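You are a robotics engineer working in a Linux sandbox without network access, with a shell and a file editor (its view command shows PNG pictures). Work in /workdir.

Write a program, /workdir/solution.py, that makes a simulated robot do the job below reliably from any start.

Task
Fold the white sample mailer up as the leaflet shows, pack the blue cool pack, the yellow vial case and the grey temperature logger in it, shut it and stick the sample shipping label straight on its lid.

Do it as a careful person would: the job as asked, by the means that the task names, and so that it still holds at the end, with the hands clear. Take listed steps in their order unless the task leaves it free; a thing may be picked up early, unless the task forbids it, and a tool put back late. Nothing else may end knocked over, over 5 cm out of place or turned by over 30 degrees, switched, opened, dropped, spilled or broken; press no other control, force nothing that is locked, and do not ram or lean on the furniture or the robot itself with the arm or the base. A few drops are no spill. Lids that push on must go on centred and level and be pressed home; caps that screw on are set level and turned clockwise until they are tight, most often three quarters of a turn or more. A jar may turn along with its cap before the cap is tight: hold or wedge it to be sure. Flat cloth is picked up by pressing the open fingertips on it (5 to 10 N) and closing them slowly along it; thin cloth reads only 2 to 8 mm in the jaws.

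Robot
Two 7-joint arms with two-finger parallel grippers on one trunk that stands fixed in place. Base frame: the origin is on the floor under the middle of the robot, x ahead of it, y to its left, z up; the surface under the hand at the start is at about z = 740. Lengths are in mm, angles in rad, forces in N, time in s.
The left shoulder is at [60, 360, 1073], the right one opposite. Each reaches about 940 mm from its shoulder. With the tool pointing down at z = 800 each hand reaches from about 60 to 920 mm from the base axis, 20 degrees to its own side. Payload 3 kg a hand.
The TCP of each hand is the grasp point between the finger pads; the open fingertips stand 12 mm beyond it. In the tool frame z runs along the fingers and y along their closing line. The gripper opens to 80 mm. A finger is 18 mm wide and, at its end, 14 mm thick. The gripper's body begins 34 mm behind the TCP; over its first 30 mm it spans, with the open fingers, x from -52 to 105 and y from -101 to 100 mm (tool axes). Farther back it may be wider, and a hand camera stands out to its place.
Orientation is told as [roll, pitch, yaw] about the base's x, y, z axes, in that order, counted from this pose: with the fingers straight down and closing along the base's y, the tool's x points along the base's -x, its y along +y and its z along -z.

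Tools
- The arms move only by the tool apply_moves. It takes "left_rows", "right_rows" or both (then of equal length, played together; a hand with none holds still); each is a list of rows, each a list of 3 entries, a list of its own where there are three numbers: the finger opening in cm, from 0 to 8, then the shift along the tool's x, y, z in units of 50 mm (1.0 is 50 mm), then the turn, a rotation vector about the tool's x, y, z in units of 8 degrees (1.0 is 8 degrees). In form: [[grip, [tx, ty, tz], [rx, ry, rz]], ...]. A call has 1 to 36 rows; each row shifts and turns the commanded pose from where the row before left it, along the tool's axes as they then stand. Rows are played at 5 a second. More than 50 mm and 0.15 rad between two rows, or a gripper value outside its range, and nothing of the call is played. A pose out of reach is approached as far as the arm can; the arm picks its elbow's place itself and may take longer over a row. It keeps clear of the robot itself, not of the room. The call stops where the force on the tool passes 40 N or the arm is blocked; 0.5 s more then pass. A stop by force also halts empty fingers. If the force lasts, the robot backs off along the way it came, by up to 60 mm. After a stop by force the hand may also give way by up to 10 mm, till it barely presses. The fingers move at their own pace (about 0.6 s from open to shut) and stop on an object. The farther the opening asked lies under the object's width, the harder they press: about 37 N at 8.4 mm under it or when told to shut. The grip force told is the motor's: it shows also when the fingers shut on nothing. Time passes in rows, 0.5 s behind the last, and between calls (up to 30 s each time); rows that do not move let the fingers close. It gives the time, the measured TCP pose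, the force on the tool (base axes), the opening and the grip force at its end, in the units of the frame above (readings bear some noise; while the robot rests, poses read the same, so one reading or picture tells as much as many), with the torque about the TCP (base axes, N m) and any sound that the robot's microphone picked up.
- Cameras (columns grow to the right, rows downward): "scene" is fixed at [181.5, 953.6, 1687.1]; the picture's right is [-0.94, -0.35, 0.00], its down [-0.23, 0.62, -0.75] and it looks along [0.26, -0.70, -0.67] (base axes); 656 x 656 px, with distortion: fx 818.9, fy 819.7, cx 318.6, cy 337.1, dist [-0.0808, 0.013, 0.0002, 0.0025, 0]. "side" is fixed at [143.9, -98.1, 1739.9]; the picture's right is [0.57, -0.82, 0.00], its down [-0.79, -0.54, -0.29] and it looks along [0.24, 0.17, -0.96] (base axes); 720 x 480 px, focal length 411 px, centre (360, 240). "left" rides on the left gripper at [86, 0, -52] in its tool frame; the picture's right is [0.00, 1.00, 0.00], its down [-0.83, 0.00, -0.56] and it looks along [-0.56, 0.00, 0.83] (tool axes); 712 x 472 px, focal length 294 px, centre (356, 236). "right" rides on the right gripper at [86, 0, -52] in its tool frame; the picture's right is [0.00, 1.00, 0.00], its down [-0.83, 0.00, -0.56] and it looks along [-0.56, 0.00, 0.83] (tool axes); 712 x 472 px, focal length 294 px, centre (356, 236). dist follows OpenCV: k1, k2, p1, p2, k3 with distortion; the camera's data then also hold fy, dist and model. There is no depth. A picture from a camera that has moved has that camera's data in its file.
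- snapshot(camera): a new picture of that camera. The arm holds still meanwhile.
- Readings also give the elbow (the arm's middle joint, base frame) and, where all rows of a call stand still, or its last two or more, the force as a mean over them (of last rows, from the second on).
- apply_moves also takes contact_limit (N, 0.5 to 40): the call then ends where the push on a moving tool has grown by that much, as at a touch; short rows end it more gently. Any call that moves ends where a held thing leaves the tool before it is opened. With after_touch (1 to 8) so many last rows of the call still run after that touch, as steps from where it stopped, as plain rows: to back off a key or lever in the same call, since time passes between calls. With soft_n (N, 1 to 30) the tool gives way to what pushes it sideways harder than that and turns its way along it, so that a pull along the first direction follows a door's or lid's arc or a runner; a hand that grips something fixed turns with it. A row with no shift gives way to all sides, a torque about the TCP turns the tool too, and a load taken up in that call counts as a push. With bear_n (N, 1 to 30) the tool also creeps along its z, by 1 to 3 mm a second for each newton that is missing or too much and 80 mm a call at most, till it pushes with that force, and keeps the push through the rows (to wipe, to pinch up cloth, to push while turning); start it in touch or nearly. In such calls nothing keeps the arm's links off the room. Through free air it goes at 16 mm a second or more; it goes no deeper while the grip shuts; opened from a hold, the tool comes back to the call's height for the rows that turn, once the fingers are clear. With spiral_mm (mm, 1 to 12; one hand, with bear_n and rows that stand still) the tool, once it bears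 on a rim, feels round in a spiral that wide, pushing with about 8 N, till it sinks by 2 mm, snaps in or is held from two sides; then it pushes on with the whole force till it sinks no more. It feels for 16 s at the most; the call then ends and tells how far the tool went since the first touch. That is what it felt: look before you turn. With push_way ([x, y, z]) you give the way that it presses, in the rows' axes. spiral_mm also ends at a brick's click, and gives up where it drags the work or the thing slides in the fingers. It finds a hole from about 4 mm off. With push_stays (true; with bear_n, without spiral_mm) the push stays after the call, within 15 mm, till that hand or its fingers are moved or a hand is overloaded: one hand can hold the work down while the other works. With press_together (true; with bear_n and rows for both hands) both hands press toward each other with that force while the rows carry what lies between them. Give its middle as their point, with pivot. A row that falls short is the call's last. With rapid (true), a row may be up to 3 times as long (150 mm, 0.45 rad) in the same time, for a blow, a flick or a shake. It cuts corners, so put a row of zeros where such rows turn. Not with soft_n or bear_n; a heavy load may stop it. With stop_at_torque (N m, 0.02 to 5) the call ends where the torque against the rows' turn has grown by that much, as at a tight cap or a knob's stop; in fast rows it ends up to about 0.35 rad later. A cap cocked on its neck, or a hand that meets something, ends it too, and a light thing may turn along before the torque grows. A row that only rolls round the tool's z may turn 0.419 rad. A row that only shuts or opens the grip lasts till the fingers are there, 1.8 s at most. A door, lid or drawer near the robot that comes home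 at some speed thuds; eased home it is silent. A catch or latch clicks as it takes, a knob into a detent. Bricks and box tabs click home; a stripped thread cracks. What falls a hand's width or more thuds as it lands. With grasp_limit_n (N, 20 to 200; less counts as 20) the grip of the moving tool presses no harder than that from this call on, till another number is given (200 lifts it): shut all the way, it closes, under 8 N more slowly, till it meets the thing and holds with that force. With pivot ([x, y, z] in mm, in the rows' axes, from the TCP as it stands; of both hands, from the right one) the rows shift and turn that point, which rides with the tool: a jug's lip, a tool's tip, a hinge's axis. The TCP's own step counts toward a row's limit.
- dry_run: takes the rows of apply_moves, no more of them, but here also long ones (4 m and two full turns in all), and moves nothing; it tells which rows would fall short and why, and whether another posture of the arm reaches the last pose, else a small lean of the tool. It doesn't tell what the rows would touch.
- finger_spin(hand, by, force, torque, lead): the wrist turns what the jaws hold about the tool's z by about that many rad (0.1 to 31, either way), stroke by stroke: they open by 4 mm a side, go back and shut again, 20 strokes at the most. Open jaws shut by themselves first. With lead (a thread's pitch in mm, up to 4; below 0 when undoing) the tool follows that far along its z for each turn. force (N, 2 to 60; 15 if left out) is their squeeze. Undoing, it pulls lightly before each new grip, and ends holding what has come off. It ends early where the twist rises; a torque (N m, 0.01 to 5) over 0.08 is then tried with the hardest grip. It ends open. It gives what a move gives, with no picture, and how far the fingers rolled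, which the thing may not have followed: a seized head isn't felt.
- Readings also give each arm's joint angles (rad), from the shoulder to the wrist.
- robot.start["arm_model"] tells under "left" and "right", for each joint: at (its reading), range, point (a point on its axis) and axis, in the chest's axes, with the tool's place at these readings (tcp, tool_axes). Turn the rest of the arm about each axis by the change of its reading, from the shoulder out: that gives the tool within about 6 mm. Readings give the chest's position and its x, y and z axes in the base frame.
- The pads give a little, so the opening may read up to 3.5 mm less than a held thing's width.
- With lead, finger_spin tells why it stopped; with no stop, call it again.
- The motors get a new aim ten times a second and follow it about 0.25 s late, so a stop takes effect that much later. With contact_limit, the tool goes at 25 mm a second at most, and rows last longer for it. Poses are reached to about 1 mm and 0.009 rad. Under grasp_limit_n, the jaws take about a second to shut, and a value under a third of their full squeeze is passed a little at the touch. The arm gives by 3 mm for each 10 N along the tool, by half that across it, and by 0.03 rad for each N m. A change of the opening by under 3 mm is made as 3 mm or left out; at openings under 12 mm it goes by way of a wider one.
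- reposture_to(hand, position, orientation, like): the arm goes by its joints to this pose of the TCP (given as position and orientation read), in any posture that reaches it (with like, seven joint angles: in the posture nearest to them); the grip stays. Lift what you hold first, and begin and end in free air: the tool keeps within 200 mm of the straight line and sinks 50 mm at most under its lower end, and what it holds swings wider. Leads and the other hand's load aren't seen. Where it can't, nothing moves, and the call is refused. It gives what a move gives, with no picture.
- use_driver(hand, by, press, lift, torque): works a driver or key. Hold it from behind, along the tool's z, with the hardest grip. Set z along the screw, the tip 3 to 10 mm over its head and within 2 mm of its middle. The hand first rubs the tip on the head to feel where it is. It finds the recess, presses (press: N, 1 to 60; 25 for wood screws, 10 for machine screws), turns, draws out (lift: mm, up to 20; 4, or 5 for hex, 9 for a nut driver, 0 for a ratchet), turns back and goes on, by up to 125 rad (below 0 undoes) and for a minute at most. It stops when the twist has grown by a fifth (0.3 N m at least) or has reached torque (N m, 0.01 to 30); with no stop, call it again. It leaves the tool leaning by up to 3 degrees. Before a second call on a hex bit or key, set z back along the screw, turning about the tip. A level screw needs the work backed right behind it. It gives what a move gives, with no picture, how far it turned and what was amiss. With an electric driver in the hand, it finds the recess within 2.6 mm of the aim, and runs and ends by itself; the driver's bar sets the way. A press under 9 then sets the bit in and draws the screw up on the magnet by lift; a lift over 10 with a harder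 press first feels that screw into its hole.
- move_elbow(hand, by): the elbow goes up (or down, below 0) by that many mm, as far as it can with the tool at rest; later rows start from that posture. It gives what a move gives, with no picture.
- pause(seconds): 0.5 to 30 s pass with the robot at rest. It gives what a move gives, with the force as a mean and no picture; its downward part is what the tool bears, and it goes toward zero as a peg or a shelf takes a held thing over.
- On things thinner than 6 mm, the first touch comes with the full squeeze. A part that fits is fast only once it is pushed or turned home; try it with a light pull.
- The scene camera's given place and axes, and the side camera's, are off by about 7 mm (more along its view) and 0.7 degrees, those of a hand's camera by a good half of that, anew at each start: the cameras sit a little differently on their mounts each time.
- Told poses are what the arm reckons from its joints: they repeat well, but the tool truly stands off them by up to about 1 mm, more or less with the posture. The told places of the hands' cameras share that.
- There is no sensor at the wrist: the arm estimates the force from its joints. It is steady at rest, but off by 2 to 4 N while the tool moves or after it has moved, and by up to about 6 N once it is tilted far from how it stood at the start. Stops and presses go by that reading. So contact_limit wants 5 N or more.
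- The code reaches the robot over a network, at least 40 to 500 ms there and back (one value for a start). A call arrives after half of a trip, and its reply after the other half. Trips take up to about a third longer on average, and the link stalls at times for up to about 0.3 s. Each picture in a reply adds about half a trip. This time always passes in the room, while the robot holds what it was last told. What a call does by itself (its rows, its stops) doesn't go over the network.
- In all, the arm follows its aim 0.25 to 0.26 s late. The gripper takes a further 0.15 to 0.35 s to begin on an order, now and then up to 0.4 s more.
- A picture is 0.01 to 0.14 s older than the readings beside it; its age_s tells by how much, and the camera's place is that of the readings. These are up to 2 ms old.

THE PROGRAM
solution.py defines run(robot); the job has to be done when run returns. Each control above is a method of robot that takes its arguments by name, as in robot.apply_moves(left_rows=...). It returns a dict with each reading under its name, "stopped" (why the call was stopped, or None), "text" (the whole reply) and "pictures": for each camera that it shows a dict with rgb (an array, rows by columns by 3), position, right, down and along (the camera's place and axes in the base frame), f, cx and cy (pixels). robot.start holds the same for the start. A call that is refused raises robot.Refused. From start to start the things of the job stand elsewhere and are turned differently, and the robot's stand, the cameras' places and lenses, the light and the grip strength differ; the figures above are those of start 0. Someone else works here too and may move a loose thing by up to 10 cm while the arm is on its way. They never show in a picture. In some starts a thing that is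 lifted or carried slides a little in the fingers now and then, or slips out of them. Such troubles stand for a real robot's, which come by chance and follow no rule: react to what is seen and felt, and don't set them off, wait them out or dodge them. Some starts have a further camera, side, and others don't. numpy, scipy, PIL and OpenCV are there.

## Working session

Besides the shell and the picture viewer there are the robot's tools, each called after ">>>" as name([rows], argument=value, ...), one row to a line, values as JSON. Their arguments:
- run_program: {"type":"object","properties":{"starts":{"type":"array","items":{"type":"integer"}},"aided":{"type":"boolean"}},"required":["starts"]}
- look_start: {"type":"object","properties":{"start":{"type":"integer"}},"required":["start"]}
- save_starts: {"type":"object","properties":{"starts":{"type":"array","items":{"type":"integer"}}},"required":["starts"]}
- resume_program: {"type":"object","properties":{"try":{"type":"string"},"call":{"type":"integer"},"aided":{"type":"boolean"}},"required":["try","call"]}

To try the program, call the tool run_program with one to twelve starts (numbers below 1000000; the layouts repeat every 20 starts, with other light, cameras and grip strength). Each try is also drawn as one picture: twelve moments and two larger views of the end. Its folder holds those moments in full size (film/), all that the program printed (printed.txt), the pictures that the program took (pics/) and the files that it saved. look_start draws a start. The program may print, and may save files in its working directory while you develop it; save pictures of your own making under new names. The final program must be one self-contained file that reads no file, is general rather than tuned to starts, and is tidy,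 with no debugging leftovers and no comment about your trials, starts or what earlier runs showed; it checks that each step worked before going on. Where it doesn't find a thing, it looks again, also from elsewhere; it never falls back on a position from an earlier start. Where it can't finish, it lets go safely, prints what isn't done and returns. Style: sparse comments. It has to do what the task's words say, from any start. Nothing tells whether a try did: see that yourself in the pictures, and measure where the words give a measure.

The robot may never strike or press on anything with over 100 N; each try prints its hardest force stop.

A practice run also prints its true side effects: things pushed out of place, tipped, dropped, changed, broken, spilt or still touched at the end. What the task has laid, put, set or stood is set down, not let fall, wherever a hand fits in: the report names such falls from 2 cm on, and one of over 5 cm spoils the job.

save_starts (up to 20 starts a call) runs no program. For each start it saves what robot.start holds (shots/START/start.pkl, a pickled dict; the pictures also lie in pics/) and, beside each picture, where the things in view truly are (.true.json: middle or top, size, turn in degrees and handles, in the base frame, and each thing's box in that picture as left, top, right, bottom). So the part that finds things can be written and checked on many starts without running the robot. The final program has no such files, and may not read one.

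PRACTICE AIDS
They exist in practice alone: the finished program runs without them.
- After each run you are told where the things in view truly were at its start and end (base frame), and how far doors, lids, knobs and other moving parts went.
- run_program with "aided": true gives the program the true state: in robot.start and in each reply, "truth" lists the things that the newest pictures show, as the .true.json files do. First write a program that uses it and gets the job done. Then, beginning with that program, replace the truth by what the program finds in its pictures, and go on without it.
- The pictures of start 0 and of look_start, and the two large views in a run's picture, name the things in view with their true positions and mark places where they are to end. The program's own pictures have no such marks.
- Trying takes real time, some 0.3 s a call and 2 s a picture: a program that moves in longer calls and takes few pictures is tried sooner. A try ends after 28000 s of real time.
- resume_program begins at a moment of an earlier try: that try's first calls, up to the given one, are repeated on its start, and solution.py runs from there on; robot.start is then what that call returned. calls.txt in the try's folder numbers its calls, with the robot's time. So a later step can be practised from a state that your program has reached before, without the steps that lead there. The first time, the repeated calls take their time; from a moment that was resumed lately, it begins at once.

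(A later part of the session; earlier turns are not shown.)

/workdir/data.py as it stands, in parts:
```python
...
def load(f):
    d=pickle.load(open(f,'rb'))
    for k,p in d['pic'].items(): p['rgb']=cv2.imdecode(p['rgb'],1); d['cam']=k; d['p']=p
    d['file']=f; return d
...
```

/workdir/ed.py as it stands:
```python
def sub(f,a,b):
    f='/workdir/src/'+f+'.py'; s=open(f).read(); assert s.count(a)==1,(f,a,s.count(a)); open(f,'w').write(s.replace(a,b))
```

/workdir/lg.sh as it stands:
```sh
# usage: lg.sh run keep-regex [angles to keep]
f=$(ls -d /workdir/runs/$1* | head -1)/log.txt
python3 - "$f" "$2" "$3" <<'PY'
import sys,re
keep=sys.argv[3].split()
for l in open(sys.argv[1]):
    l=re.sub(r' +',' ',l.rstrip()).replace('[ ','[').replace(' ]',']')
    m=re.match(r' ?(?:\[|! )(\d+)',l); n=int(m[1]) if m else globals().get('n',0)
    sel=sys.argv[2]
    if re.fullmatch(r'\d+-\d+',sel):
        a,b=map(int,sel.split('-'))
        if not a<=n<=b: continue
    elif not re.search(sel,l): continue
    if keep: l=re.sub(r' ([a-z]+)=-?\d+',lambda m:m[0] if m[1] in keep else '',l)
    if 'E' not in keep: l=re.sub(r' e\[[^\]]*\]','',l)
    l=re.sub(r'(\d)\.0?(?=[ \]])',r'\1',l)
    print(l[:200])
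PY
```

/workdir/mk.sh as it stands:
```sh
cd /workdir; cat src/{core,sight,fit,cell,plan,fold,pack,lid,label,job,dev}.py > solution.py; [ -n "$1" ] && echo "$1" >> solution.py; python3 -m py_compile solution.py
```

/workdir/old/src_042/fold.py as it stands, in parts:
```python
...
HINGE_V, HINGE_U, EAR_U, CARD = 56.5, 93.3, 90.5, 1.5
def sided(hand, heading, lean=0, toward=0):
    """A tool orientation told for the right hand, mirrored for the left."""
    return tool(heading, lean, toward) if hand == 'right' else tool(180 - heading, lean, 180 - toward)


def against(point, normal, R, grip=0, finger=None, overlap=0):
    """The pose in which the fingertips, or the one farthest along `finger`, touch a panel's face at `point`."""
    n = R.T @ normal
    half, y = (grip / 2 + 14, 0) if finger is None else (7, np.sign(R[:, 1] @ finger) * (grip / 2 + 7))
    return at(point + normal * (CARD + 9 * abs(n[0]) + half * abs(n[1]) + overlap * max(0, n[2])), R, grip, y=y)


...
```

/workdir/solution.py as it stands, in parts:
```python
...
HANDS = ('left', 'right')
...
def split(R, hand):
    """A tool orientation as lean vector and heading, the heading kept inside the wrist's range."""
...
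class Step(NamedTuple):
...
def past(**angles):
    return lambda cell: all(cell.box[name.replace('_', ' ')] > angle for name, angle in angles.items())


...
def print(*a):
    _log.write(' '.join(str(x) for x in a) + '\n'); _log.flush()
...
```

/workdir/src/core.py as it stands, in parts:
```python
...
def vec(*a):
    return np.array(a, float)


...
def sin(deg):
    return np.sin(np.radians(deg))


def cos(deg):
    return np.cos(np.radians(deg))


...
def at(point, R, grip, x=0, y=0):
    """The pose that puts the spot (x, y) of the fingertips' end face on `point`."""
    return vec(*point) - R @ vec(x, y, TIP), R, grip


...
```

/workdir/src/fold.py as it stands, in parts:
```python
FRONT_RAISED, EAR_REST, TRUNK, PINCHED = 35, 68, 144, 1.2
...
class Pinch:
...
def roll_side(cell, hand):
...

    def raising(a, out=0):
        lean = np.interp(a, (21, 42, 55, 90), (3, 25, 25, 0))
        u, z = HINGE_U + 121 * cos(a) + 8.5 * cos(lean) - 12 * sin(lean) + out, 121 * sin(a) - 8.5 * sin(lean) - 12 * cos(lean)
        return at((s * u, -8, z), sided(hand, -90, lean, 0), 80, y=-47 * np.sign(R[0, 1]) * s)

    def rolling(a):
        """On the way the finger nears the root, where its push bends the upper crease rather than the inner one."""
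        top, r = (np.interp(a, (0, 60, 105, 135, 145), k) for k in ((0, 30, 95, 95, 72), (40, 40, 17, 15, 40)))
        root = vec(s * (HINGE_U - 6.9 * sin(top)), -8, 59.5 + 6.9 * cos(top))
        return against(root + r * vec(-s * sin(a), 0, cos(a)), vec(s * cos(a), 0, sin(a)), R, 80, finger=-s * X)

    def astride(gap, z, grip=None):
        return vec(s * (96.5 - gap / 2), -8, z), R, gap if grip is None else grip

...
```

```bash
cd /workdir; cat src/fit.py; grep -h -E "^  = .*(lbe|rbe)=" runs/0{88,89,90,91,92,93,94,95}*/log.txt | grep -oE "[lr][bf]e=[0-9-]+" | sed 's/^[lr]//' | sort -t= -k1,1 -k2,2n | uniq -c | awk '{printf "%s x%s  ", $2, $1}'; cat res.py
```

```text
MAILER = Mailer()


def evidence(state, views):
    """Edges that the pictures bear out count for a state, the others against it; crowded spots share their vote."""
    total = 0
    for view in views:
        edges = MAILER.edges(state, view)
        good, seen = agreement(MAILER, state, view, edges, 3)
        p = view.project(MAILER.world(state, edges)[0])
        crowd = np.clip(1.5 - cdist(p, p) / 5, 0, 1).sum(1)
        total += ((good - 0.55) * seen / crowd).sum()
    return total


def fit_mailer(old, views, expected, reach, turn):
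    """The mailer's place and angles, some creases having been moved toward the expected ones, with their merit."""
    guesses = [{**old, **expected}, old][:1 + bool(expected)]
    found = [locate(MAILER, guess, views, (reach, reach), span(-turn, turn, 4), 7 if reach > 30 else 4, 2 + reach // 40)[1] for guess in guesses]
    state = max(found, key=partial(evidence, views=views))
    for name, angle in expected.items():
        best = max((state[name], angle, *range(0, 120, 4)), key=lambda a: evidence({**state, name: a}, views) + 4 * (a == angle))
        state = {**state, name: best}
    state = refine(MAILER, state, views, {**PLACE, **{name: 6 if name in expected else 2 for name in MAILER.crease}}, (5, 3, 2, 2))
    return merit(MAILER, state, views), state


def lies_in(box, shape, views):
    """Whether an item's own hue shows over the mailer's floor."""
    floor = placed(grid(np.arange(-82, 83, 2), np.arange(-50, 51, 2), 20), spot(box))
    for view in views:
        tint = view.sample(view.log, view.project(floor)) - np.median(view.log, (0, 1))
        tint -= tint.mean(-1, keepdims=True)
        if (tint @ unit(shape.patch[1]) > np.maximum(0.3, 0.93 * np.linalg.norm(tint, axis=-1))).sum() > 8:
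            return True
    return False
be=79 x1  be=80 x2  be=81 x3  be=82 x1  be=83 x3  be=84 x1  be=85 x3  be=86 x14  be=87 x15  be=88 x12  be=89 x1  fe=75 x1  fe=84 x1  fe=85 x6  fe=86 x11  fe=87 x17  fe=88 x13  fe=89 x7  # res.py RUN sK : resume at step K ; res.py RUN N : resume at the last look that ends at or before call N
import sys,pickle,glob,numpy as np
from data import load
d=glob.glob(f'runs/{sys.argv[1]}*')[0]; f=open(d+'/states.pkl','rb'); S=[]
try:
    while True: S.append(pickle.load(f))
except EOFError: pass
a=sys.argv[2]
if a[0]=='s': s=next(s for s in S if s['k']==int(a[1:]))
else:
    s=[s for s in S if s['n']<=int(a)][-1]
    if len(sys.argv)>3:
        z=load(f'{d}/shot{int(a):04d}.pkl'); m=z['truth']['white sample mailer']; s['n']=int(a); s['cell']['box']={**z['box'],'x':m['centre'][0],'y':m['centre'][1],'yaw':m['yaw']}; s['T']=z['truth']
        for k in ('aim','grip'): s['cell'].pop(k)
        s['reframe']=1
S0=pickle.load(open('shots/3/start.pkl','rb')); s['arm']={k:S0[k] for k in ('arm_model','chest position')}
open('solution.py','a').write(f'\nRESUME={pickle.dumps(s)!r}\n'); print('resume at call',s['n'])
```

```bash
cd /workdir; grep -n -A4 "def rolling" old/src_088/fold.py; grep -n -A4 "def raising" old/src_088/fold.py; cat ed.py
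python3 - <<'E'
from ed import sub
s=open('src/fold.py').read()
a=s.index("    def raising(a, out=0):"); b=s.index("    def astride(gap")
s=s[:a]+'''    def raising(a, out=0):
        """The fingers start nearly shut, to stay clear of what lies around, and lean so that the edge slides up them."""
        lean, grip = np.interp(a, (55, 90), (25, 0)), np.interp(a, (45, 80), (14, 80))
        u, z = HINGE_U + 121 * cos(a) + 8.5 * cos(lean) - 12 * sin(lean) + out, 121 * sin(a) - 8.5 * sin(lean) - 12 * cos(lean)
        return at((s * u, -8, z), sided(hand, -90, lean, 0), grip, y=-(grip / 2 + 7) * np.sign(R[0, 1]) * s)

    def rolling(a):
        top = np.interp(a, (0, 60, 145), (0, 30, 72))
        root = vec(s * (HINGE_U - 6.9 * sin(top)), -8, 59.5 + 6.9 * cos(top))
        return against(root + 40 * vec(-s * sin(a), 0, cos(a)), vec(s * cos(a), 0, sin(a)), R, 80, finger=-s * X)

'''+s[b:]
open('/tmp/fold_new.py','w').write(s)
E
```

```text
213:    def rolling(a):
214-        root = vec(s * (HINGE_U - 6.9 * sin(a / 2)), -8, 59.5 + 6.9 * cos(a / 2))
215-        return against(root + 40 * vec(-s * sin(a), 0, cos(a)), vec(s * cos(a), 0, sin(a)), R, 80, finger=-s * X)
216-
217-    def astride(gap, z, grip=None):
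208:    def raising(a, out=0):
209-        lean = min(np.degrees(np.arcsin(1.21 * sin(min(a, 45)) - 0.22)), np.interp(a, (55, 90), (25, 0)))
210-        u, z = HINGE_U + 121 * cos(a) + 8.5 * cos(lean) - 12 * sin(lean) + out, 121 * sin(a) - 8.5 * sin(lean) - 12 * cos(lean)
211-        return at((s * u, -8, z), sided(hand, -90, lean, 0), 80, y=-47 * np.sign(R[0, 1]) * s)
212-
def sub(f,a,b):
    f='/workdir/src/'+f+'.py'; s=open(f).read(); assert s.count(a)==1,(f,a,s.count(a)); open(f,'w').write(s.replace(a,b))
```

```bash
cd /workdir; cp /tmp/fold_new.py src/fold.py; python3 - <<'E'
from ed import sub
sub('fold','''        top = np.interp(a, (0, 60, 145), (0, 30, 72))
        root = vec(s * (HINGE_U - 6.9 * sin(top)), -8, 59.5 + 6.9 * cos(top))
''','''        root = vec(s * (HINGE_U - 6.9 * sin(a / 2)), -8, 59.5 + 6.9 * cos(a / 2))
''')
sub('fold','np.interp(a, (55, 90), (25, 0)), np.interp(a, (45, 80), (14, 80))','np.interp(a, (17, 24, 55, 90), (18, 25, 25, 0)), np.interp(a, (45, 80), (14, 80))')
sub('fold','''((36, 30), (24, 32), (10, 34, 0), (10, 27, 0), (10, 21, 0), (10, 21, 18), (10, 16, 18))[2 * (k > 0):]''','''((36, 30), (24, 30), (10, 28, 0), (10, 22, 0), (10, 17, 0), (10, 14, 0))[1 * (k > 0):]''')
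sub('fold','''FRONT_RAISED, EAR_REST, TRUNK, PINCHED = 35, 68, 144, 1.2''','''FRONT_RAISED, TRUNK, PINCHED = 35, 144, 1.2
EAR_REST = {'back': 74, 'front': 80}''')
sub('fold',"cell.box[hand + ' back ear'] < EAR_REST:","cell.box[hand + ' back ear'] <= EAR_REST['back']:")
sub('fold',"cell.box[hand + ' front ear'] < EAR_REST:","cell.box[hand + ' front ear'] <= EAR_REST['front']:")
sub('job','''    found = Step(''','''    def ears(hand):
        rests = {f'{hand} {end} ear': angle for end, angle in EAR_REST.items()}
        return Step(f'folding the {hand} ears', partial(fold_ears, hand=hand), past(**rests), (at_home,), {'front': 77, 'back': 73, **dict.fromkeys(rests, 86)})

    found = Step(''')
sub('job','''    for hand in HANDS:
        ears = f'{hand} back ear', f'{hand} front ear'
        yield Step(f'folding the {hand} ears', partial(fold_ears, hand=hand), past(**dict.fromkeys(ears, EAR_REST)), (at_home,),
                   {'front': 77, 'back': 73, **dict.fromkeys(ears, 86)})
''','''    yield from map(ears, HANDS)
''')
sub('job','''past(**{wall: 19}), (at_home,), {wall: 26})''','''past(**{wall: 19}), (ears(hand), at_home),
                   {wall: 28, f'{hand} back ear': 84, f'{hand} front ear': 86})''')
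sub('dev','''            state = _pickle.loads(RESUME);''','''            state = _pickle.loads(RESUME)
            if isinstance(state, list): state = min(state, key=lambda s: sum(np.linalg.norm(s['cell']['aim'][h][0] - robot.start[h + '_position']) for h in HANDS))
            pass;''')
E
cat > res2.py <<'E'
# res2.py RUN:K RUN:K ... : one solution that resumes any of these at step K
import sys,pickle,glob
out=[]; S0=pickle.load(open('shots/3/start.pkl','rb'))
for a in sys.argv[1:]:
    r,k=a.split(':'); d=glob.glob(f'runs/{r}*')[0]; f=open(d+'/states.pkl','rb'); S=[]
    try:
        while True: S.append(pickle.load(f))
    except EOFError: pass
    s=next(s for s in S if s['k']==int(k)); s['arm']={k:S0[k] for k in ('arm_model','chest position')}; out.append(s); print(d,'call',s['n'])
open('solution.py','a').write(f'\nRESUME={pickle.dumps(out)!r}\n')
E
bash mk.sh "STOP=8"; python3 res2.py 095_start123:7 094_start112:7 094_start119:7
```

```text
runs/095_start123 call 212
runs/094_start112 call 252
runs/094_start119 call 252
```

>>> resume_program(try="095_start123", call=212, aided=true)

```text
start 123: the program ran to its end; ended at 614 s after 29 calls; force stops 0; side effects: none; picture: runs/096_start123/film.png
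truly, at the start (base frame, mm): white sample mailer middle [574.0, -62.0, 741.0], turned -72.0 degrees; blue cool pack middle [537.0, 258.0, 748.0], turned -130.0 degrees; white sample mailer inside top [578.0, -61.0, 743.0], turned -72.0 degrees; yellow vial case middle [781.0, 265.0, 749.0], turned 170.0 degrees; grey temperature logger middle [543.0, -330.0, 748.0], turned -169.0 degrees; sample shipping label middle [709.0, -341.0, 815.0], turned -67.0 degrees; label feeder middle [748.0, -325.0, 777.0], turned -67.0 degrees; white sample mailer right inner wall middle [633.0, -239.0, 741.0], turned to 0.0 degrees (shut 90.0, open 0.0); white sample mailer left lid wing middle [703.0, 90.0, 741.0], turned to 0.0 degrees (shut 90.0, open 0.0); white sample mailer right wall top middle [623.0, -209.0, 741.0], turned to 0.0 degrees (shut 90.0, open 0.0); white sample mailer left back ear middle [618.0, 74.0, 741.0], turned to 0.0 degrees (shut 90.0, open 0.0); white sample mailer right front ear middle [531.0, -197.0, 741.0], turned to -0.0 degrees (shut 90.0, open 0.0); white sample mailer right outer wall middle [613.0, -178.0, 741.0], turned to -0.0 degrees (shut 90.0, open 0.0); white sample mailer left inner wall middle [515.0, 115.0, 741.0], turned to 0.0 degrees (shut 90.0, open 0.0); white sample mailer left wall top middle [525.0, 85.0, 741.0], turned to 0.0 degrees (shut 90.0, open 0.0); white sample mailer left outer wall middle [536.0, 54.0, 741.0], turned to -0.0 degrees (shut 90.0, open 0.0)
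truly, at the end (base frame, mm): white sample mailer middle [546.0, 66.0, 741.0], turned -90.0 degrees; blue cool pack middle [534.0, 378.0, 748.0], turned -130.0 degrees; white sample mailer inside top [550.0, 66.0, 743.0], turned -90.0 degrees; yellow vial case middle [777.0, 301.0, 749.0], turned 170.0 degrees; grey temperature logger middle [543.0, -330.0, 748.0], turned -169.0 degrees; sample shipping label middle [709.0, -341.0, 815.0], turned -67.0 degrees; white sample mailer left lid wing middle [603.0, 170.0, 855.0], turned to 1.3 degrees (shut 90.0, open 0.0); white sample mailer right lid wing middle [604.0, -37.0, 855.0], turned to 1.3 degrees (shut 90.0, open 0.0); white sample mailer tuck flap middle [605.0, 66.0, 935.0], turned to -0.0 degrees (shut 90.0, open 0.0); white sample mailer right wall top middle [546.0, -24.0, 799.0], turned to 94.3 degrees (shut 90.0, open 0.0); white sample mailer left front ear middle [512.0, 162.0, 770.0], turned to 76.0 degrees (shut 90.0, open 0.0); white sample mailer lid middle [604.0, 66.0, 854.0], turned to -0.4 degrees (shut 90.0, open 0.0); white sample mailer right outer wall middle [546.0, -27.0, 771.0], turned to 89.5 degrees (shut 90.0, open 0.0); white sample mailer right front ear middle [513.0, -24.0, 770.0], turned to 89.5 degrees (shut 90.0, open 0.0); white sample mailer right inner wall middle [546.0, -20.0, 770.0], turned to 84.9 degrees (shut 90.0, open 0.0); white sample mailer left back ear middle [577.0, 159.0, 769.0], turned to 83.1 degrees (shut 90.0, open 0.0)
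truly, parts that move: white sample mailer right inner wall turns from 90 (shut) to 0 (open) degrees: 0 at the start, 0 to 104.9 on the way, 84.9 at the end; white sample mailer left lid wing turns from 90 (shut) to 0 (open) degrees: 0 at the start, 0 to 6.3 on the way, 1.3 at the end; white sample mailer right wall top turns from 90 (shut) to 0 (open) degrees: 0 at the start, -0.2 to 99 on the way, 94.3 at the end; white sample mailer left back ear turns from 90 (shut) to 0 (open) degrees: 0 at the start, -1.8 to 141.3 on the way, 83.1 at the end; white sample mailer right front ear turns from 90 (shut) to 0 (open) degrees: -0 at the start, -0 to 147.3 on the way, 89.5 at the end; white sample mailer right outer wall turns from 90 (shut) to 0 (open) degrees: -0 at the start, -0 to 90.1 on the way, 89.5 at the end; white sample mailer left inner wall turns from 90 (shut) to 0 (open) degrees: 0 at the start, 0 to 0.5 on the way, 0.4 at the end; white sample mailer left wall top turns from 90 (shut) to 0 (open) degrees: 0 at the start, 0 to 0.8 on the way, 0.7 at the end
DONE
```

>>> resume_program(try="094_start119", call=252, aided=true)

```text
start 119: the program ran to its end; ended at 604 s after 33 calls; force stops 1, the hardest at 42 N; side effects: none; picture: runs/097_start119/film.png
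truly, at the start (base frame, mm): white sample mailer middle [460.0, -79.0, 741.0], turned -113.0 degrees; blue cool pack middle [451.0, 214.0, 748.0], turned -174.0 degrees; white sample mailer inside top [463.0, -81.0, 743.0], turned -113.0 degrees; yellow vial case middle [619.0, 245.0, 749.0], turned 21.0 degrees; grey temperature logger middle [472.0, -433.0, 748.0], turned -126.0 degrees; sample shipping label middle [618.0, -394.0, 815.0], turned -78.0 degrees; label feeder middle [660.0, -385.0, 777.0], turned -78.0 degrees; white sample mailer left front ear middle [427.0, 59.0, 741.0], turned to -0.0 degrees (shut 90.0, open 0.0); white sample mailer left outer wall middle [508.0, 34.0, 741.0], turned to -0.0 degrees (shut 90.0, open 0.0); white sample mailer front wall middle [381.0, -46.0, 741.0], turned to 0.0 degrees (shut 90.0, open 0.0); white sample mailer left wall top middle [520.0, 63.0, 741.0], turned to 0.0 degrees (shut 90.0, open 0.0); white sample mailer left inner wall middle [533.0, 93.0, 741.0], turned to 0.0 degrees (shut 90.0, open 0.0); white sample mailer right lid wing middle [576.0, -241.0, 741.0], turned to 0.0 degrees (shut 90.0, open 0.0); white sample mailer right back ear middle [492.0, -218.0, 741.0], turned to 0.0 degrees (shut 90.0, open 0.0); white sample mailer left back ear middle [582.0, -7.0, 741.0], turned to 0.0 degrees (shut 90.0, open 0.0); white sample mailer right inner wall middle [386.0, -251.0, 741.0], turned to 0.0 degrees (shut 90.0, open 0.0)
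truly, at the end (base frame, mm): white sample mailer middle [491.0, -1.0, 741.0], turned -91.0 degrees; blue cool pack middle [454.0, 300.0, 748.0], turned -174.0 degrees; white sample mailer inside top [495.0, -1.0, 743.0], turned -91.0 degrees; yellow vial case middle [576.0, 301.0, 749.0], turned 22.0 degrees; grey temperature logger middle [472.0, -433.0, 748.0], turned -126.0 degrees; sample shipping label middle [618.0, -394.0, 815.0], turned -78.0 degrees; white sample mailer right lid wing middle [544.0, -105.0, 855.0], turned to -1.4 degrees (shut 90.0, open 0.0); white sample mailer left lid wing middle [548.0, 101.0, 855.0], turned to 1.3 degrees (shut 90.0, open 0.0); white sample mailer tuck flap middle [545.0, -2.0, 935.0], turned to -0.0 degrees (shut 90.0, open 0.0); white sample mailer right wall top middle [489.0, -91.0, 799.0], turned to 91.5 degrees (shut 90.0, open 0.0); white sample mailer lid middle [546.0, -2.0, 854.0], turned to -0.4 degrees (shut 90.0, open 0.0); white sample mailer right outer wall middle [489.0, -94.0, 771.0], turned to 89.5 degrees (shut 90.0, open 0.0); white sample mailer left front ear middle [462.0, 92.0, 769.0], turned to 85.8 degrees (shut 90.0, open 0.0); white sample mailer right front ear middle [458.0, -90.0, 769.0], turned to 89.5 degrees (shut 90.0, open 0.0); white sample mailer right inner wall middle [489.0, -87.0, 771.0], turned to 87.8 degrees (shut 90.0, open 0.0); white sample mailer left back ear middle [524.0, 90.0, 769.0], turned to 86.0 degrees (shut 90.0, open 0.0)
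truly, parts that move: white sample mailer left front ear turns from 90 (shut) to 0 (open) degrees: -0 at the start, -0.4 to 145.7 on the way, 85.8 at the end; white sample mailer left outer wall turns from 90 (shut) to 0 (open) degrees: -0 at the start, -0 to 2.3 on the way, 0.5 at the end; white sample mailer front wall turns from 90 (shut) to 0 (open) degrees: 0 at the start, 0 to 128.1 on the way, 90.2 at the end; white sample mailer left wall top turns from 90 (shut) to 0 (open) degrees: 0 at the start, 0 to 0 on the way, 0 at the end; white sample mailer left inner wall turns from 90 (shut) to 0 (open) degrees: 0 at the start, 0 to 0 on the way, -0 at the end; white sample mailer right lid wing turns from 90 (shut) to 0 (open) degrees: 0 at the start, -1.6 to 0 on the way, -1.4 at the end; white sample mailer right back ear turns from 90 (shut) to 0 (open) degrees: 0 at the start, -1.9 to 147 on the way, 89.5 at the end; white sample mailer left back ear turns from 90 (shut) to 0 (open) degrees: 0 at the start, -1.9 to 145.3 on the way, 86 at the end
DONE
```

```bash
cd /workdir; ./lg.sh 096 "roll_side|!|^ =" "row rwt riw" | sed -E 's/ l\[[^]]*\] F\[[^]]*\] g[0-9]+//; s/ \| box.* t[0-9]+//' | tail -17; ./lg.sh 097 "roll_side|!|^ =" "row rwt riw"| sed -E 's/ l\[[^]]*\] F\[[^]]*\] g[0-9]+//; s/ \| box.* t[0-9]+//' | tail -21
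```

```text
[219 roll_side:1191] r[230.6 -8.7 51.6] F[2 -1 0] g14 riw=1 rwt=1
[220 roll_side:1192] r[148.5 -8.5 121.2] F[3 1 -1] g80 riw=5 row=85 rwt=6
[221 roll_side:1193] r[103.9 -8.8 46] F[-1 2 4] g80 riw=41 row=90 rwt=99
[222 roll_side:1195] r[80.3 -8.5 45.3] F[1 1 -1] g32 riw=43 row=90 rwt=98
[223 roll_side:1198] r[78 -9 31] F[-1 3 1] g36 riw=50 row=89 rwt=98
 ! 224 stopped in row 6 (right hand): the held thing left the tool; the commanded pose is now the measured one
[224 roll_side:1198] r[84.3 -8.4 31.7] F[1 1 0] g20 riw=79 row=90 rwt=85
[226 roll_side:1198] r[84 -7.9 30] F[-1 3 2] g24 riw=73 row=89 rwt=90
[227 roll_side:1198] r[88.8 -7.1 31] F[-7 3 5] g9 riw=105 row=90 rwt=75
[228 roll_side:1198] r[88.8 -7.1 31] F[-3 -2 19] g9 riw=105 row=90 rwt=76
[229 roll_side:1198] r[88.8 -7 30.8] F[0 -6 30] g9 riw=104 row=90 rwt=77
 ! 230 heard: click, click
[230 roll_side:1198] r[88.5 -7 30.3] F[1 -9 36] g9 riw=100 row=90 rwt=81
[231 roll_side:1202] r[91.9 -7.8 34] F[0 2 -3] g30 riw=85 row=90 rwt=94
[232 roll_side:1203] r[279.2 -19.4 222.5] F[0 2 -2] g80
[234 roll_side:1208]
 = 0.73 [545.4 65.6 -89.8] err [-0.4 0.6] -0.2 lfe:87/76
[259 roll_side:1191] r[234.4 -8.9 44.2] F[-1 2 1] g18 riw=1 rwt=1
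[260 roll_side:1192] r[149.4 -8.6 120.5] F[2 0 -1] g78 riw=6 row=84 rwt=6
[261 roll_side:1193] r[104.6 -9 45.2] F[-2 0 1] g79 riw=43 row=90 rwt=99
[262 roll_side:1195] r[81 -9.1 45.9] F[0 -1 1] g32 riw=42 row=90 rwt=98
[263 roll_side:1198] r[79.5 -9.4 30.6] F[-1 0 3] g36 riw=51 row=90 rwt=98
[264 roll_side:1198] r[83.5 -9.3 30.2] F[-4 0 2] g24 riw=62 row=89 rwt=98
[265 roll_side:1198] r[89.2 -8.5 31.9] F[-8 0 7] g9 riw=107 row=90 rwt=73
[266 roll_side:1198] r[89.2 -8.5 31.9] F[-4 -5 22] g9 riw=107 row=90 rwt=73
[267 roll_side:1198] r[89.2 -8.4 31.8] F[-2 -8 32] g9 riw=106 row=90 rwt=74
 ! 268 stopped in row 3 (right hand): the force on the tool passed its limit at 42 N
[268 roll_side:1198] r[89.1 -7.4 31.3] F[0 0 1] g9 riw=104 row=90 rwt=76
[270 roll_side:1198] r[84.9 -9.1 30.6] F[2 0 -1] g24 riw=102 row=90 rwt=78
[271 roll_side:1198] r[89 -8.5 29.2] F[-5 0 0] g9 riw=101 row=90 rwt=79
[272 roll_side:1198] r[89.1 -8.4 29.1] F[-2 -5 15] g9 riw=101 row=90 rwt=80
 ! 273 heard: click, click
[273 roll_side:1198] r[89 -8.3 29] F[1 -8 27] g9 riw=100 row=90 rwt=80
[274 roll_side:1198] r[88.9 -8.4 28.9] F[2 -11 35] g9 riw=100 row=90 rwt=81
[275 roll_side:1202] r[91.4 -8.7 34] F[0 0 2] g30 riw=88 row=90 rwt=92
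[276 roll_side:1203] r[280.5 -20.1 222.7] F[-1 1 1] g80
[278 roll_side:1208]
 = 0.77 [490.6 -1 -91.3] err [-0 0.4] 0.3
```

```bash
cd /workdir; python3 - <<'E'
from ed import sub
sub('fold','''((36, 30), (24, 30), (10, 28, 0), (10, 22, 0), (10, 17, 0), (10, 14, 0))[1 * (k > 0):]''','''((36, 30), (26, 25), (10, 25, 0), (10, 20, 0), (10, 16, 0), (10, 13, 0))[1 * (k > 0):]''')
E
bash mk.sh "STOP=8"; python3 res2.py 095_start123:7 094_start112:7 094_start119:7; cat > rs.sh <<'E'
cd /workdir; for r in "$@"; do ./lg.sh $r "roll_side:119[3-9]|roll_side:120[0-2]|!|^ =" "row rwt riw low lwt liw" | sed -E 's/ \| box.* t[0-9]+//; s/; the commanded.*//' | cut -c1-150; done
E
```

```text
runs/095_start123 call 212
runs/094_start112 call 252
runs/094_start119 call 252
```

>>> resume_program(try="095_start123", call=212, aided=true)

```text
start 123: the program ran to its end; ended at 623 s after 33 calls; force stops 1, the hardest at 40 N; side effects: none; picture: runs/098_start123/film.png
truly, at the start (base frame, mm): white sample mailer middle [574.0, -62.0, 741.0], turned -72.0 degrees; blue cool pack middle [537.0, 258.0, 748.0], turned -130.0 degrees; white sample mailer inside top [578.0, -61.0, 743.0], turned -72.0 degrees; yellow vial case middle [781.0, 265.0, 749.0], turned 170.0 degrees; grey temperature logger middle [543.0, -330.0, 748.0], turned -169.0 degrees; sample shipping label middle [709.0, -341.0, 815.0], turned -67.0 degrees; label feeder middle [748.0, -325.0, 777.0], turned -67.0 degrees; white sample mailer right inner wall middle [633.0, -239.0, 741.0], turned to 0.0 degrees (shut 90.0, open 0.0); white sample mailer left lid wing middle [703.0, 90.0, 741.0], turned to 0.0 degrees (shut 90.0, open 0.0); white sample mailer right wall top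 middle [623.0, -209.0, 741.0], turned to 0.0 degrees (shut 90.0, open 0.0); white sample mailer left back ear middle [618.0, 74.0, 741.0], turned to 0.0 degrees (shut 90.0, open 0.0); white sample mailer right front ear middle [531.0, -197.0, 741.0], turned to -0.0 degrees (shut 90.0, open 0.0); white sample mailer right outer wall middle [613.0, -178.0, 741.0], turned to -0.0 degrees (shut 90.0, open 0.0); white sample mailer left inner wall middle [515.0, 115.0, 741.0], turned to 0.0 degrees (shut 90.0, open 0.0); white sample mailer left wall top middle [525.0, 85.0, 741.0], turned to 0.0 degrees (shut 90.0, open 0.0); white sample mailer left outer wall middle [536.0, 54.0, 741.0], turned to -0.0 degrees (shut 90.0, open 0.0)
truly, at the end (base frame, mm): white sample mailer middle [545.0, 65.0, 741.0], turned -90.0 degrees; blue cool pack middle [534.0, 378.0, 748.0], turned -130.0 degrees; white sample mailer inside top [549.0, 65.0, 743.0], turned -90.0 degrees; yellow vial case middle [777.0, 301.0, 749.0], turned 170.0 degrees; grey temperature logger middle [543.0, -330.0, 748.0], turned -169.0 degrees; sample shipping label middle [709.0, -341.0, 815.0], turned -67.0 degrees; white sample mailer right lid wing middle [605.0, -38.0, 855.0], turned to 1.3 degrees (shut 90.0, open 0.0); white sample mailer left lid wing middle [605.0, 168.0, 855.0], turned to 1.3 degrees (shut 90.0, open 0.0); white sample mailer right wall top middle [545.0, -25.0, 799.0], turned to 91.6 degrees (shut 90.0, open 0.0); white sample mailer tuck flap middle [608.0, 65.0, 935.0], turned to -0.0 degrees (shut 90.0, open 0.0); white sample mailer left front ear middle [512.0, 159.0, 770.0], turned to 80.2 degrees (shut 90.0, open 0.0); white sample mailer right outer wall middle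 [545.0, -28.0, 771.0], turned to 89.5 degrees (shut 90.0, open 0.0); white sample mailer lid middle [605.0, 65.0, 854.0], turned to -0.8 degrees (shut 90.0, open 0.0); white sample mailer right front ear middle [513.0, -25.0, 770.0], turned to 89.5 degrees (shut 90.0, open 0.0); white sample mailer right inner wall middle [545.0, -21.0, 771.0], turned to 87.7 degrees (shut 90.0, open 0.0); white sample mailer left back ear middle [577.0, 158.0, 770.0], turned to 84.0 degrees (shut 90.0, open 0.0)
truly, parts that move: white sample mailer right inner wall turns from 90 (shut) to 0 (open) degrees: 0 at the start, 0 to 106.9 on the way, 87.7 at the end; white sample mailer left lid wing turns from 90 (shut) to 0 (open) degrees: 0 at the start, 0 to 1.4 on the way, 1.3 at the end; white sample mailer right wall top turns from 90 (shut) to 0 (open) degrees: 0 at the start, 0 to 98.9 on the way, 91.6 at the end; white sample mailer left back ear turns from 90 (shut) to 0 (open) degrees: 0 at the start, 0 to 87.1 on the way, 84 at the end; white sample mailer right front ear turns from 90 (shut) to 0 (open) degrees: -0 at the start, -0 to 89.8 on the way, 89.5 at the end; white sample mailer right outer wall turns from 90 (shut) to 0 (open) degrees: -0 at the start, -0 to 90.2 on the way, 89.5 at the end; white sample mailer left inner wall turns from 90 (shut) to 0 (open) degrees: 0 at the start, 0 to 0.5 on the way, 0.4 at the end; white sample mailer left wall top turns from 90 (shut) to 0 (open) degrees: 0 at the start, 0 to 0.7 on the way, 0.7 at the end
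DONE
```

>>> resume_program(try="094_start119", call=252, aided=true)

```text
start 119: the program ran to its end; ended at 603 s after 33 calls; force stops 1, the hardest at 40 N; side effects: none; picture: runs/099_start119/film.png
truly, at the start (base frame, mm): white sample mailer middle [460.0, -79.0, 741.0], turned -113.0 degrees; blue cool pack middle [451.0, 214.0, 748.0], turned -174.0 degrees; white sample mailer inside top [463.0, -81.0, 743.0], turned -113.0 degrees; yellow vial case middle [619.0, 245.0, 749.0], turned 21.0 degrees; grey temperature logger middle [472.0, -433.0, 748.0], turned -126.0 degrees; sample shipping label middle [618.0, -394.0, 815.0], turned -78.0 degrees; label feeder middle [660.0, -385.0, 777.0], turned -78.0 degrees; white sample mailer left front ear middle [427.0, 59.0, 741.0], turned to -0.0 degrees (shut 90.0, open 0.0); white sample mailer left outer wall middle [508.0, 34.0, 741.0], turned to -0.0 degrees (shut 90.0, open 0.0); white sample mailer front wall middle [381.0, -46.0, 741.0], turned to 0.0 degrees (shut 90.0, open 0.0); white sample mailer left wall top middle [520.0, 63.0, 741.0], turned to 0.0 degrees (shut 90.0, open 0.0); white sample mailer left inner wall middle [533.0, 93.0, 741.0], turned to 0.0 degrees (shut 90.0, open 0.0); white sample mailer right lid wing middle [576.0, -241.0, 741.0], turned to 0.0 degrees (shut 90.0, open 0.0); white sample mailer right back ear middle [492.0, -218.0, 741.0], turned to 0.0 degrees (shut 90.0, open 0.0); white sample mailer left back ear middle [582.0, -7.0, 741.0], turned to 0.0 degrees (shut 90.0, open 0.0); white sample mailer right inner wall middle [386.0, -251.0, 741.0], turned to 0.0 degrees (shut 90.0, open 0.0)
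truly, at the end (base frame, mm): white sample mailer middle [490.0, 0.0, 741.0], turned -91.0 degrees; blue cool pack middle [454.0, 300.0, 748.0], turned -174.0 degrees; white sample mailer inside top [494.0, 0.0, 743.0], turned -91.0 degrees; yellow vial case middle [576.0, 301.0, 749.0], turned 22.0 degrees; grey temperature logger middle [472.0, -433.0, 748.0], turned -126.0 degrees; sample shipping label middle [618.0, -394.0, 815.0], turned -78.0 degrees; white sample mailer left lid wing middle [546.0, 103.0, 855.0], turned to 1.3 degrees (shut 90.0, open 0.0); white sample mailer right lid wing middle [545.0, -104.0, 855.0], turned to -1.4 degrees (shut 90.0, open 0.0); white sample mailer tuck flap middle [545.0, -1.0, 935.0], turned to -0.0 degrees (shut 90.0, open 0.0); white sample mailer right wall top middle [489.0, -90.0, 799.0], turned to 93.0 degrees (shut 90.0, open 0.0); white sample mailer lid middle [546.0, -1.0, 854.0], turned to -0.5 degrees (shut 90.0, open 0.0); white sample mailer left front ear middle [459.0, 94.0, 769.0], turned to 81.9 degrees (shut 90.0, open 0.0); white sample mailer right outer wall middle [489.0, -94.0, 771.0], turned to 89.5 degrees (shut 90.0, open 0.0); white sample mailer right front ear middle [457.0, -90.0, 769.0], turned to 89.5 degrees (shut 90.0, open 0.0); white sample mailer right inner wall middle [489.0, -86.0, 771.0], turned to 86.3 degrees (shut 90.0, open 0.0); white sample mailer left back ear middle [522.0, 91.0, 769.0], turned to 86.0 degrees (shut 90.0, open 0.0)
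truly, parts that move: white sample mailer left front ear turns from 90 (shut) to 0 (open) degrees: -0 at the start, -0 to 85.7 on the way, 81.9 at the end; white sample mailer left outer wall turns from 90 (shut) to 0 (open) degrees: -0 at the start, -0 to 0.8 on the way, 0.5 at the end; white sample mailer front wall turns from 90 (shut) to 0 (open) degrees: 0 at the start, 0 to 90.2 on the way, 90.1 at the end; white sample mailer left wall top turns from 90 (shut) to 0 (open) degrees: 0 at the start, 0 to 0 on the way, 0 at the end; white sample mailer left inner wall turns from 90 (shut) to 0 (open) degrees: 0 at the start, 0 to 0 on the way, -0 at the end; white sample mailer right lid wing turns from 90 (shut) to 0 (open) degrees: 0 at the start, -1.4 to 0 on the way, -1.4 at the end; white sample mailer right back ear turns from 90 (shut) to 0 (open) degrees: 0 at the start, 0 to 89.8 on the way, 89.5 at the end; white sample mailer left back ear turns from 90 (shut) to 0 (open) degrees: 0 at the start, 0 to 93.4 on the way, 86 at the end
DONE
```

```bash
cd /workdir; bash rs.sh 098 099 | sed -E 's/ l\[[^]]*\] F\[[^]]*\] g[0-9]+//'
```

```text
[221 roll_side:1193] r[103.7 -7.8 47] F[-2 3 3] g80 riw=41 row=90 rwt=99
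[222 roll_side:1195] r[80.2 -7.7 46.5] F[1 1 0] g31 riw=42 row=89 rwt=98
[223 roll_side:1198] r[78.1 -7.4 31.5] F[-1 1 1] g36 riw=50 row=89 rwt=98
[224 roll_side:1198] r[80.9 -7.5 29.2] F[-3 3 5] g26 riw=59 row=90 rwt=99
[225 roll_side:1198] r[90.2 -6.8 30.2] F[-2 -2 10] g9 riw=107 row=90 rwt=73
[226 roll_side:1198] r[90.2 -6.8 30.2] F[1 -6 22] g9 riw=107 row=90 rwt=73
[227 roll_side:1198] r[90.1 -6.8 30.1] F[3 -8 29] g9 riw=106 row=90 rwt=74
[228 roll_side:1198] r[90 -7.1 29.8] F[3 -10 34] g9 riw=103 row=90 rwt=78
 ! 229 heard: click, click / stopped in row 2 (right hand): the force on the tool passed its limit at 40 N
[229 roll_side:1198] r[89.8 -6.4 26.8] F[-2 2 2] g26 riw=88 row=90 rwt=92
[231 roll_side:1198] r[90.4 -7.3 26.7] F[-5 6 4] g9 riw=89 row=90 rwt=92
[232 roll_side:1198] r[90.3 -7.3 26.7] F[0 -1 16] g9 riw=89 row=90 rwt=92
[233 roll_side:1198] r[90.3 -7.3 26.7] F[-1 0 24] g9 riw=89 row=90 rwt=92
[234 roll_side:1198] r[90.2 -7.2 26.7] F[1 -3 31] g9 riw=89 row=90 rwt=92
[235 roll_side:1202] r[91.1 -7.9 34.1] F[-1 2 -2] g30 riw=88 row=90 rwt=92
 = 0.72 [544.4 64.6 -90] err [-0.4 0.6] 0.0
[261 roll_side:1193] r[104.4 -8 46] F[-1 1 3] g79 riw=42 row=89 rwt=98
[262 roll_side:1195] r[80.7 -7.7 45.6] F[0 -1 3] g32 riw=42 row=89 rwt=98
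[263 roll_side:1198] r[78.8 -7.8 30.7] F[-3 1 2] g36 riw=50 row=89 rwt=98
[264 roll_side:1198] r[81.9 -7.2 28.4] F[-1 0 6] g26 riw=59 row=90 rwt=99
[265 roll_side:1198] r[89.6 -6.8 29.1] F[-6 1 8] g9 riw=106 row=90 rwt=74
[266 roll_side:1198] r[89.6 -6.8 29.1] F[-4 -2 18] g9 riw=106 row=90 rwt=74
[267 roll_side:1198] r[89.6 -6.7 29] F[-2 -6 28] g9 riw=106 row=90 rwt=74
[268 roll_side:1198] r[89.5 -6.7 28.8] F[0 -8 35] g9 riw=104 row=90 rwt=76
 ! 269 heard: click, click / stopped in row 2 (right hand): the force on the tool passed its limit at 40 N
[269 roll_side:1198] r[88.7 -7.1 26.6] F[1 0 1] g26 riw=87 row=90 rwt=92
[271 roll_side:1198] r[89.7 -6.8 26.6] F[-3 -1 2] g9 riw=87 row=90 rwt=93
[272 roll_side:1198] r[89.7 -6.8 26.6] F[-2 -2 14] g9 riw=87 row=90 rwt=93
[273 roll_side:1198] r[89.7 -6.8 26.5] F[1 -5 23] g9 riw=87 row=90 rwt=93
[274 roll_side:1198] r[89.6 -6.7 26.5] F[2 -7 30] g9 riw=87 row=90 rwt=93
[275 roll_side:1202] r[91.5 -8.1 33.8] F[-1 1 0] g30 riw=86 row=90 rwt=93
 = 0.77 [489.3 -0.1 -90.8] err [-0.1 0.7] -0.2
```

```bash
cd /workdir; ./lg.sh 095_start123 "264-270" "E rwt riw" | sed -E 's/ l\[[^]]*\] e\[[^]]*\] F\[[^]]*\] g[0-9]+//; s/ \| box.* t[0-9]+//'; ./lg.sh 098 "225-231" "E rwt riw" | sed -E 's/ l\[[^]]*\] e\[[^]]*\] F\[[^]]*\] g[0-9]+//; s/ \| box.* t[0-9]+//'; sed -n '14,19p' runs/098_start123/calls.txt | cut -c1-300; tail -22 runs/098_start123/calls.txt | cut -c1-250 | head -12
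```

```text
[264 roll_side:1198] r[90.5 -8.3 33.5] e[-1 -0.3 -0.5] F[-4 3 -1] g9 riw=111 rwt=69
[265 roll_side:1198] r[90.5 -8.2 33.5] e[-1 -0.2 6.5] F[0 -3 16] g9 riw=111 rwt=69
[266 roll_side:1198] r[90.3 -8.1 33.4] e[-1.2 -0.1 12.4] F[3 -8 29] g9 riw=110 rwt=70
[267 roll_side:1198] r[90.5 -8 33.5] e[-1 -0 12.5] F[0 3 -1] g18 riw=109 rwt=70
 ! 268 stopped in row 2 (right hand): the force on the tool passed its limit at 40 N
[268 roll_side:1198] r[91.3 -7.8 29] e[-0.2 0.2 13] F[1 3 3] g18 riw=109 rwt=70
[269 bear:335] riw=109 rwt=70
[270 roll_side:1198] r[91.2 -8.7 33.1] e[-0.3 -0.7 -0.9] F[-1 3 -4] g9 riw=111 rwt=69
[225 roll_side:1198] r[90.2 -6.8 30.2] e[-1.3 1.2 5.2] F[-2 -2 10] g9 riw=107 rwt=73
[226 roll_side:1198] r[90.2 -6.8 30.2] e[-1.3 1.2 10.2] F[1 -6 22] g9 riw=107 rwt=73
[227 roll_side:1198] r[90.1 -6.8 30.1] e[-1.4 1.2 14.1] F[3 -8 29] g9 riw=106 rwt=74
[228 roll_side:1198] r[90 -7.1 29.8] e[-1.5 0.9 16.8] F[3 -10 34] g9 riw=103 rwt=78
 ! 229 heard: click, click / stopped in row 2 (right hand): the force on the tool passed its limit at 40 N
[229 roll_side:1198] r[89.8 -6.4 26.8] e[6.3 1.6 1.8] F[-2 2 2] g26 riw=88 rwt=92
[230 bear:335] riw=88 rwt=92
[231 roll_side:1198] r[90.4 -7.3 26.7] e[-1.1 0.7 1.7] F[-5 6 4] g9 riw=89 rwt=92
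14 31.4 s snapshot
15 34.8 s apply_moves
16 35.1 s snapshot
17 39.4 s apply_moves
18 50.2 s apply_moves
19 50.5 s dry_run
224 579.9 s apply_moves
225 582.5 s apply_moves
226 584.9 s apply_moves
227 587.1 s apply_moves
228 589.2 s apply_moves
229 590.3 s apply_moves
230 592.9 s apply_moves
231 594.9 s apply_moves
232 597.3 s apply_moves
233 599.5 s apply_moves
234 601.5 s apply_moves
235 604.2 s apply_moves
```

```bash
cd /workdir; python3 - <<'E'
from ed import sub
sub('fold','''8, wait=4, grasp_limit_n=200)''','''8, wait=4, grasp_limit_n=20)''')
E
bash mk.sh "STOP=8"; python3 res2.py 095_start123:7 094_start112:7 094_start119:7 >/dev/null
```

```text
(no output)
```

>>> resume_program(try="095_start123", call=212, aided=true)

```text
start 123: the program ran to its end; ended at 941 s after 164 calls; force stops 3, the hardest at 42 N; side effects: none; picture: runs/100_start123/film.png
truly, at the start (base frame, mm): white sample mailer middle [574.0, -62.0, 741.0], turned -72.0 degrees; blue cool pack middle [537.0, 258.0, 748.0], turned -130.0 degrees; white sample mailer inside top [578.0, -61.0, 743.0], turned -72.0 degrees; yellow vial case middle [781.0, 265.0, 749.0], turned 170.0 degrees; grey temperature logger middle [543.0, -330.0, 748.0], turned -169.0 degrees; sample shipping label middle [709.0, -341.0, 815.0], turned -67.0 degrees; label feeder middle [748.0, -325.0, 777.0], turned -67.0 degrees; white sample mailer right inner wall middle [633.0, -239.0, 741.0], turned to 0.0 degrees (shut 90.0, open 0.0); white sample mailer left lid wing middle [703.0, 90.0, 741.0], turned to 0.0 degrees (shut 90.0, open 0.0); white sample mailer right wall top middle [623.0, -209.0, 741.0], turned to 0.0 degrees (shut 90.0, open 0.0); white sample mailer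 left back ear middle [618.0, 74.0, 741.0], turned to 0.0 degrees (shut 90.0, open 0.0); white sample mailer right front ear middle [531.0, -197.0, 741.0], turned to -0.0 degrees (shut 90.0, open 0.0); white sample mailer right outer wall middle [613.0, -178.0, 741.0], turned to -0.0 degrees (shut 90.0, open 0.0); white sample mailer left inner wall middle [515.0, 115.0, 741.0], turned to 0.0 degrees (shut 90.0, open 0.0); white sample mailer left wall top middle [525.0, 85.0, 741.0], turned to 0.0 degrees (shut 90.0, open 0.0); white sample mailer left outer wall middle [536.0, 54.0, 741.0], turned to -0.0 degrees (shut 90.0, open 0.0)
truly, at the end (base frame, mm): white sample mailer middle [540.0, 65.0, 741.0], turned -89.0 degrees; blue cool pack middle [534.0, 378.0, 748.0], turned -130.0 degrees; white sample mailer inside top [544.0, 65.0, 743.0], turned -89.0 degrees; yellow vial case middle [777.0, 301.0, 749.0], turned 170.0 degrees; grey temperature logger middle [543.0, -330.0, 748.0], turned -169.0 degrees; sample shipping label middle [709.0, -341.0, 815.0], turned -67.0 degrees; white sample mailer left lid wing middle [627.0, 169.0, 851.0], turned to 7.6 degrees (shut 90.0, open 0.0); white sample mailer right lid wing middle [634.0, -37.0, 850.0], turned to -0.5 degrees (shut 90.0, open 0.0); white sample mailer right inner wall middle [543.0, -97.0, 782.0], turned to 57.4 degrees (shut 90.0, open 0.0); white sample mailer right front ear middle [494.0, -28.0, 778.0], turned to 86.9 degrees (shut 90.0, open 0.0); white sample mailer left front ear middle [489.0, 162.0, 777.0], turned to 70.6 degrees (shut 90.0, open 0.0); white sample mailer left back ear middle [579.0, 162.0, 775.0], turned to 74.0 degrees (shut 90.0, open 0.0); white sample mailer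 right back ear middle [582.0, -30.0, 775.0], turned to 78.4 degrees (shut 90.0, open 0.0); white sample mailer tuck flap middle [660.0, 67.0, 924.0], turned to -0.0 degrees (shut 90.0, open 0.0); white sample mailer right wall top middle [543.0, -89.0, 753.0], turned to 13.5 degrees (shut 90.0, open 0.0); white sample mailer lid middle [631.0, 66.0, 849.0], turned to -5.6 degrees (shut 90.0, open 0.0)
truly, parts that move: white sample mailer right inner wall turns from 90 (shut) to 0 (open) degrees: 0 at the start, 0 to 104.8 on the way, 57.4 at the end; white sample mailer left lid wing turns from 90 (shut) to 0 (open) degrees: 0 at the start, 0 to 8.4 on the way, 7.6 at the end; white sample mailer right wall top turns from 90 (shut) to 0 (open) degrees: 0 at the start, -0.1 to 44.3 on the way, 13.5 at the end; white sample mailer left back ear turns from 90 (shut) to 0 (open) degrees: 0 at the start, 0 to 116.6 on the way, 74 at the end; white sample mailer right front ear turns from 90 (shut) to 0 (open) degrees: -0 at the start, -0 to 90.2 on the way, 86.9 at the end; white sample mailer right outer wall turns from 90 (shut) to 0 (open) degrees: -0 at the start, -0.6 to 59.5 on the way, 9.6 at the end; white sample mailer left inner wall turns from 90 (shut) to 0 (open) degrees: 0 at the start, 0 to 0.5 on the way, 0.4 at the end; white sample mailer left wall top turns from 90 (shut) to 0 (open) degrees: 0 at the start, 0 to 0.7 on the way, 0.7 at the end
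GIVEUP locking the right wall locking the right wall failed 4 times
```

>>> resume_program(try="094_start119", call=252, aided=true)

```text
start 119: the program ran to its end; ended at 919 s after 168 calls; force stops 10, the hardest at 45 N; side effects: none; picture: runs/101_start119/film.png
truly, at the start (base frame, mm): white sample mailer middle [460.0, -79.0, 741.0], turned -113.0 degrees; blue cool pack middle [451.0, 214.0, 748.0], turned -174.0 degrees; white sample mailer inside top [463.0, -81.0, 743.0], turned -113.0 degrees; yellow vial case middle [619.0, 245.0, 749.0], turned 21.0 degrees; grey temperature logger middle [472.0, -433.0, 748.0], turned -126.0 degrees; sample shipping label middle [618.0, -394.0, 815.0], turned -78.0 degrees; label feeder middle [660.0, -385.0, 777.0], turned -78.0 degrees; white sample mailer left front ear middle [427.0, 59.0, 741.0], turned to -0.0 degrees (shut 90.0, open 0.0); white sample mailer left outer wall middle [508.0, 34.0, 741.0], turned to -0.0 degrees (shut 90.0, open 0.0); white sample mailer front wall middle [381.0, -46.0, 741.0], turned to 0.0 degrees (shut 90.0, open 0.0); white sample mailer left wall top middle [520.0, 63.0, 741.0], turned to 0.0 degrees (shut 90.0, open 0.0); white sample mailer left inner wall middle [533.0, 93.0, 741.0], turned to 0.0 degrees (shut 90.0, open 0.0); white sample mailer right lid wing middle [576.0, -241.0, 741.0], turned to 0.0 degrees (shut 90.0, open 0.0); white sample mailer right back ear middle [492.0, -218.0, 741.0], turned to 0.0 degrees (shut 90.0, open 0.0); white sample mailer left back ear middle [582.0, -7.0, 741.0], turned to 0.0 degrees (shut 90.0, open 0.0); white sample mailer right inner wall middle [386.0, -251.0, 741.0], turned to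 0.0 degrees (shut 90.0, open 0.0)
truly, at the end (base frame, mm): white sample mailer middle [503.0, -9.0, 741.0], turned -92.0 degrees; blue cool pack middle [454.0, 300.0, 748.0], turned -174.0 degrees; white sample mailer inside top [507.0, -9.0, 743.0], turned -92.0 degrees; yellow vial case middle [576.0, 301.0, 749.0], turned 22.0 degrees; grey temperature logger middle [472.0, -433.0, 748.0], turned -126.0 degrees; sample shipping label middle [618.0, -394.0, 815.0], turned -78.0 degrees; white sample mailer right lid wing middle [580.0, -115.0, 853.0], turned to -1.1 degrees (shut 90.0, open 0.0); white sample mailer left lid wing middle [588.0, 91.0, 853.0], turned to 0.2 degrees (shut 90.0, open 0.0); white sample mailer right inner wall middle [498.0, -153.0, 788.0], turned to 81.4 degrees (shut 90.0, open 0.0); white sample mailer left front ear middle [466.0, 91.0, 774.0], turned to 69.2 degrees (shut 90.0, open 0.0); white sample mailer right front ear middle [461.0, -100.0, 774.0], turned to 84.6 degrees (shut 90.0, open 0.0); white sample mailer tuck flap middle [601.0, -13.0, 930.0], turned to -0.0 degrees (shut 90.0, open 0.0); white sample mailer right back ear middle [538.0, -102.0, 774.0], turned to 86.8 degrees (shut 90.0, open 0.0); white sample mailer left back ear middle [545.0, 83.0, 774.0], turned to 82.4 degrees (shut 90.0, open 0.0); white sample mailer right wall top middle [498.0, -161.0, 759.0], turned to 14.1 degrees (shut 90.0, open 0.0); white sample mailer lid middle [584.0, -12.0, 852.0], turned to -0.6 degrees (shut 90.0, open 0.0)
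truly, parts that move: white sample mailer left front ear turns from 90 (shut) to 0 (open) degrees: -0 at the start, -0 to 98.8 on the way, 69.2 at the end; white sample mailer left outer wall turns from 90 (shut) to 0 (open) degrees: -0 at the start, -0 to 15.6 on the way, 0.9 at the end; white sample mailer front wall turns from 90 (shut) to 0 (open) degrees: 0 at the start, 0 to 91.7 on the way, 75.7 at the end; white sample mailer left wall top turns from 90 (shut) to 0 (open) degrees: 0 at the start, 0 to 1.2 on the way, 1.1 at the end; white sample mailer left inner wall turns from 90 (shut) to 0 (open) degrees: 0 at the start, 0 to 0.9 on the way, 0.9 at the end; white sample mailer right lid wing turns from 90 (shut) to 0 (open) degrees: 0 at the start, -1.7 to 0 on the way, -1.1 at the end; white sample mailer right back ear turns from 90 (shut) to 0 (open) degrees: 0 at the start, 0 to 98.8 on the way, 86.8 at the end; white sample mailer left back ear turns from 90 (shut) to 0 (open) degrees: 0 at the start, 0 to 98.9 on the way, 82.4 at the end
GIVEUP locking the right wall locking the right wall failed 4 times
```

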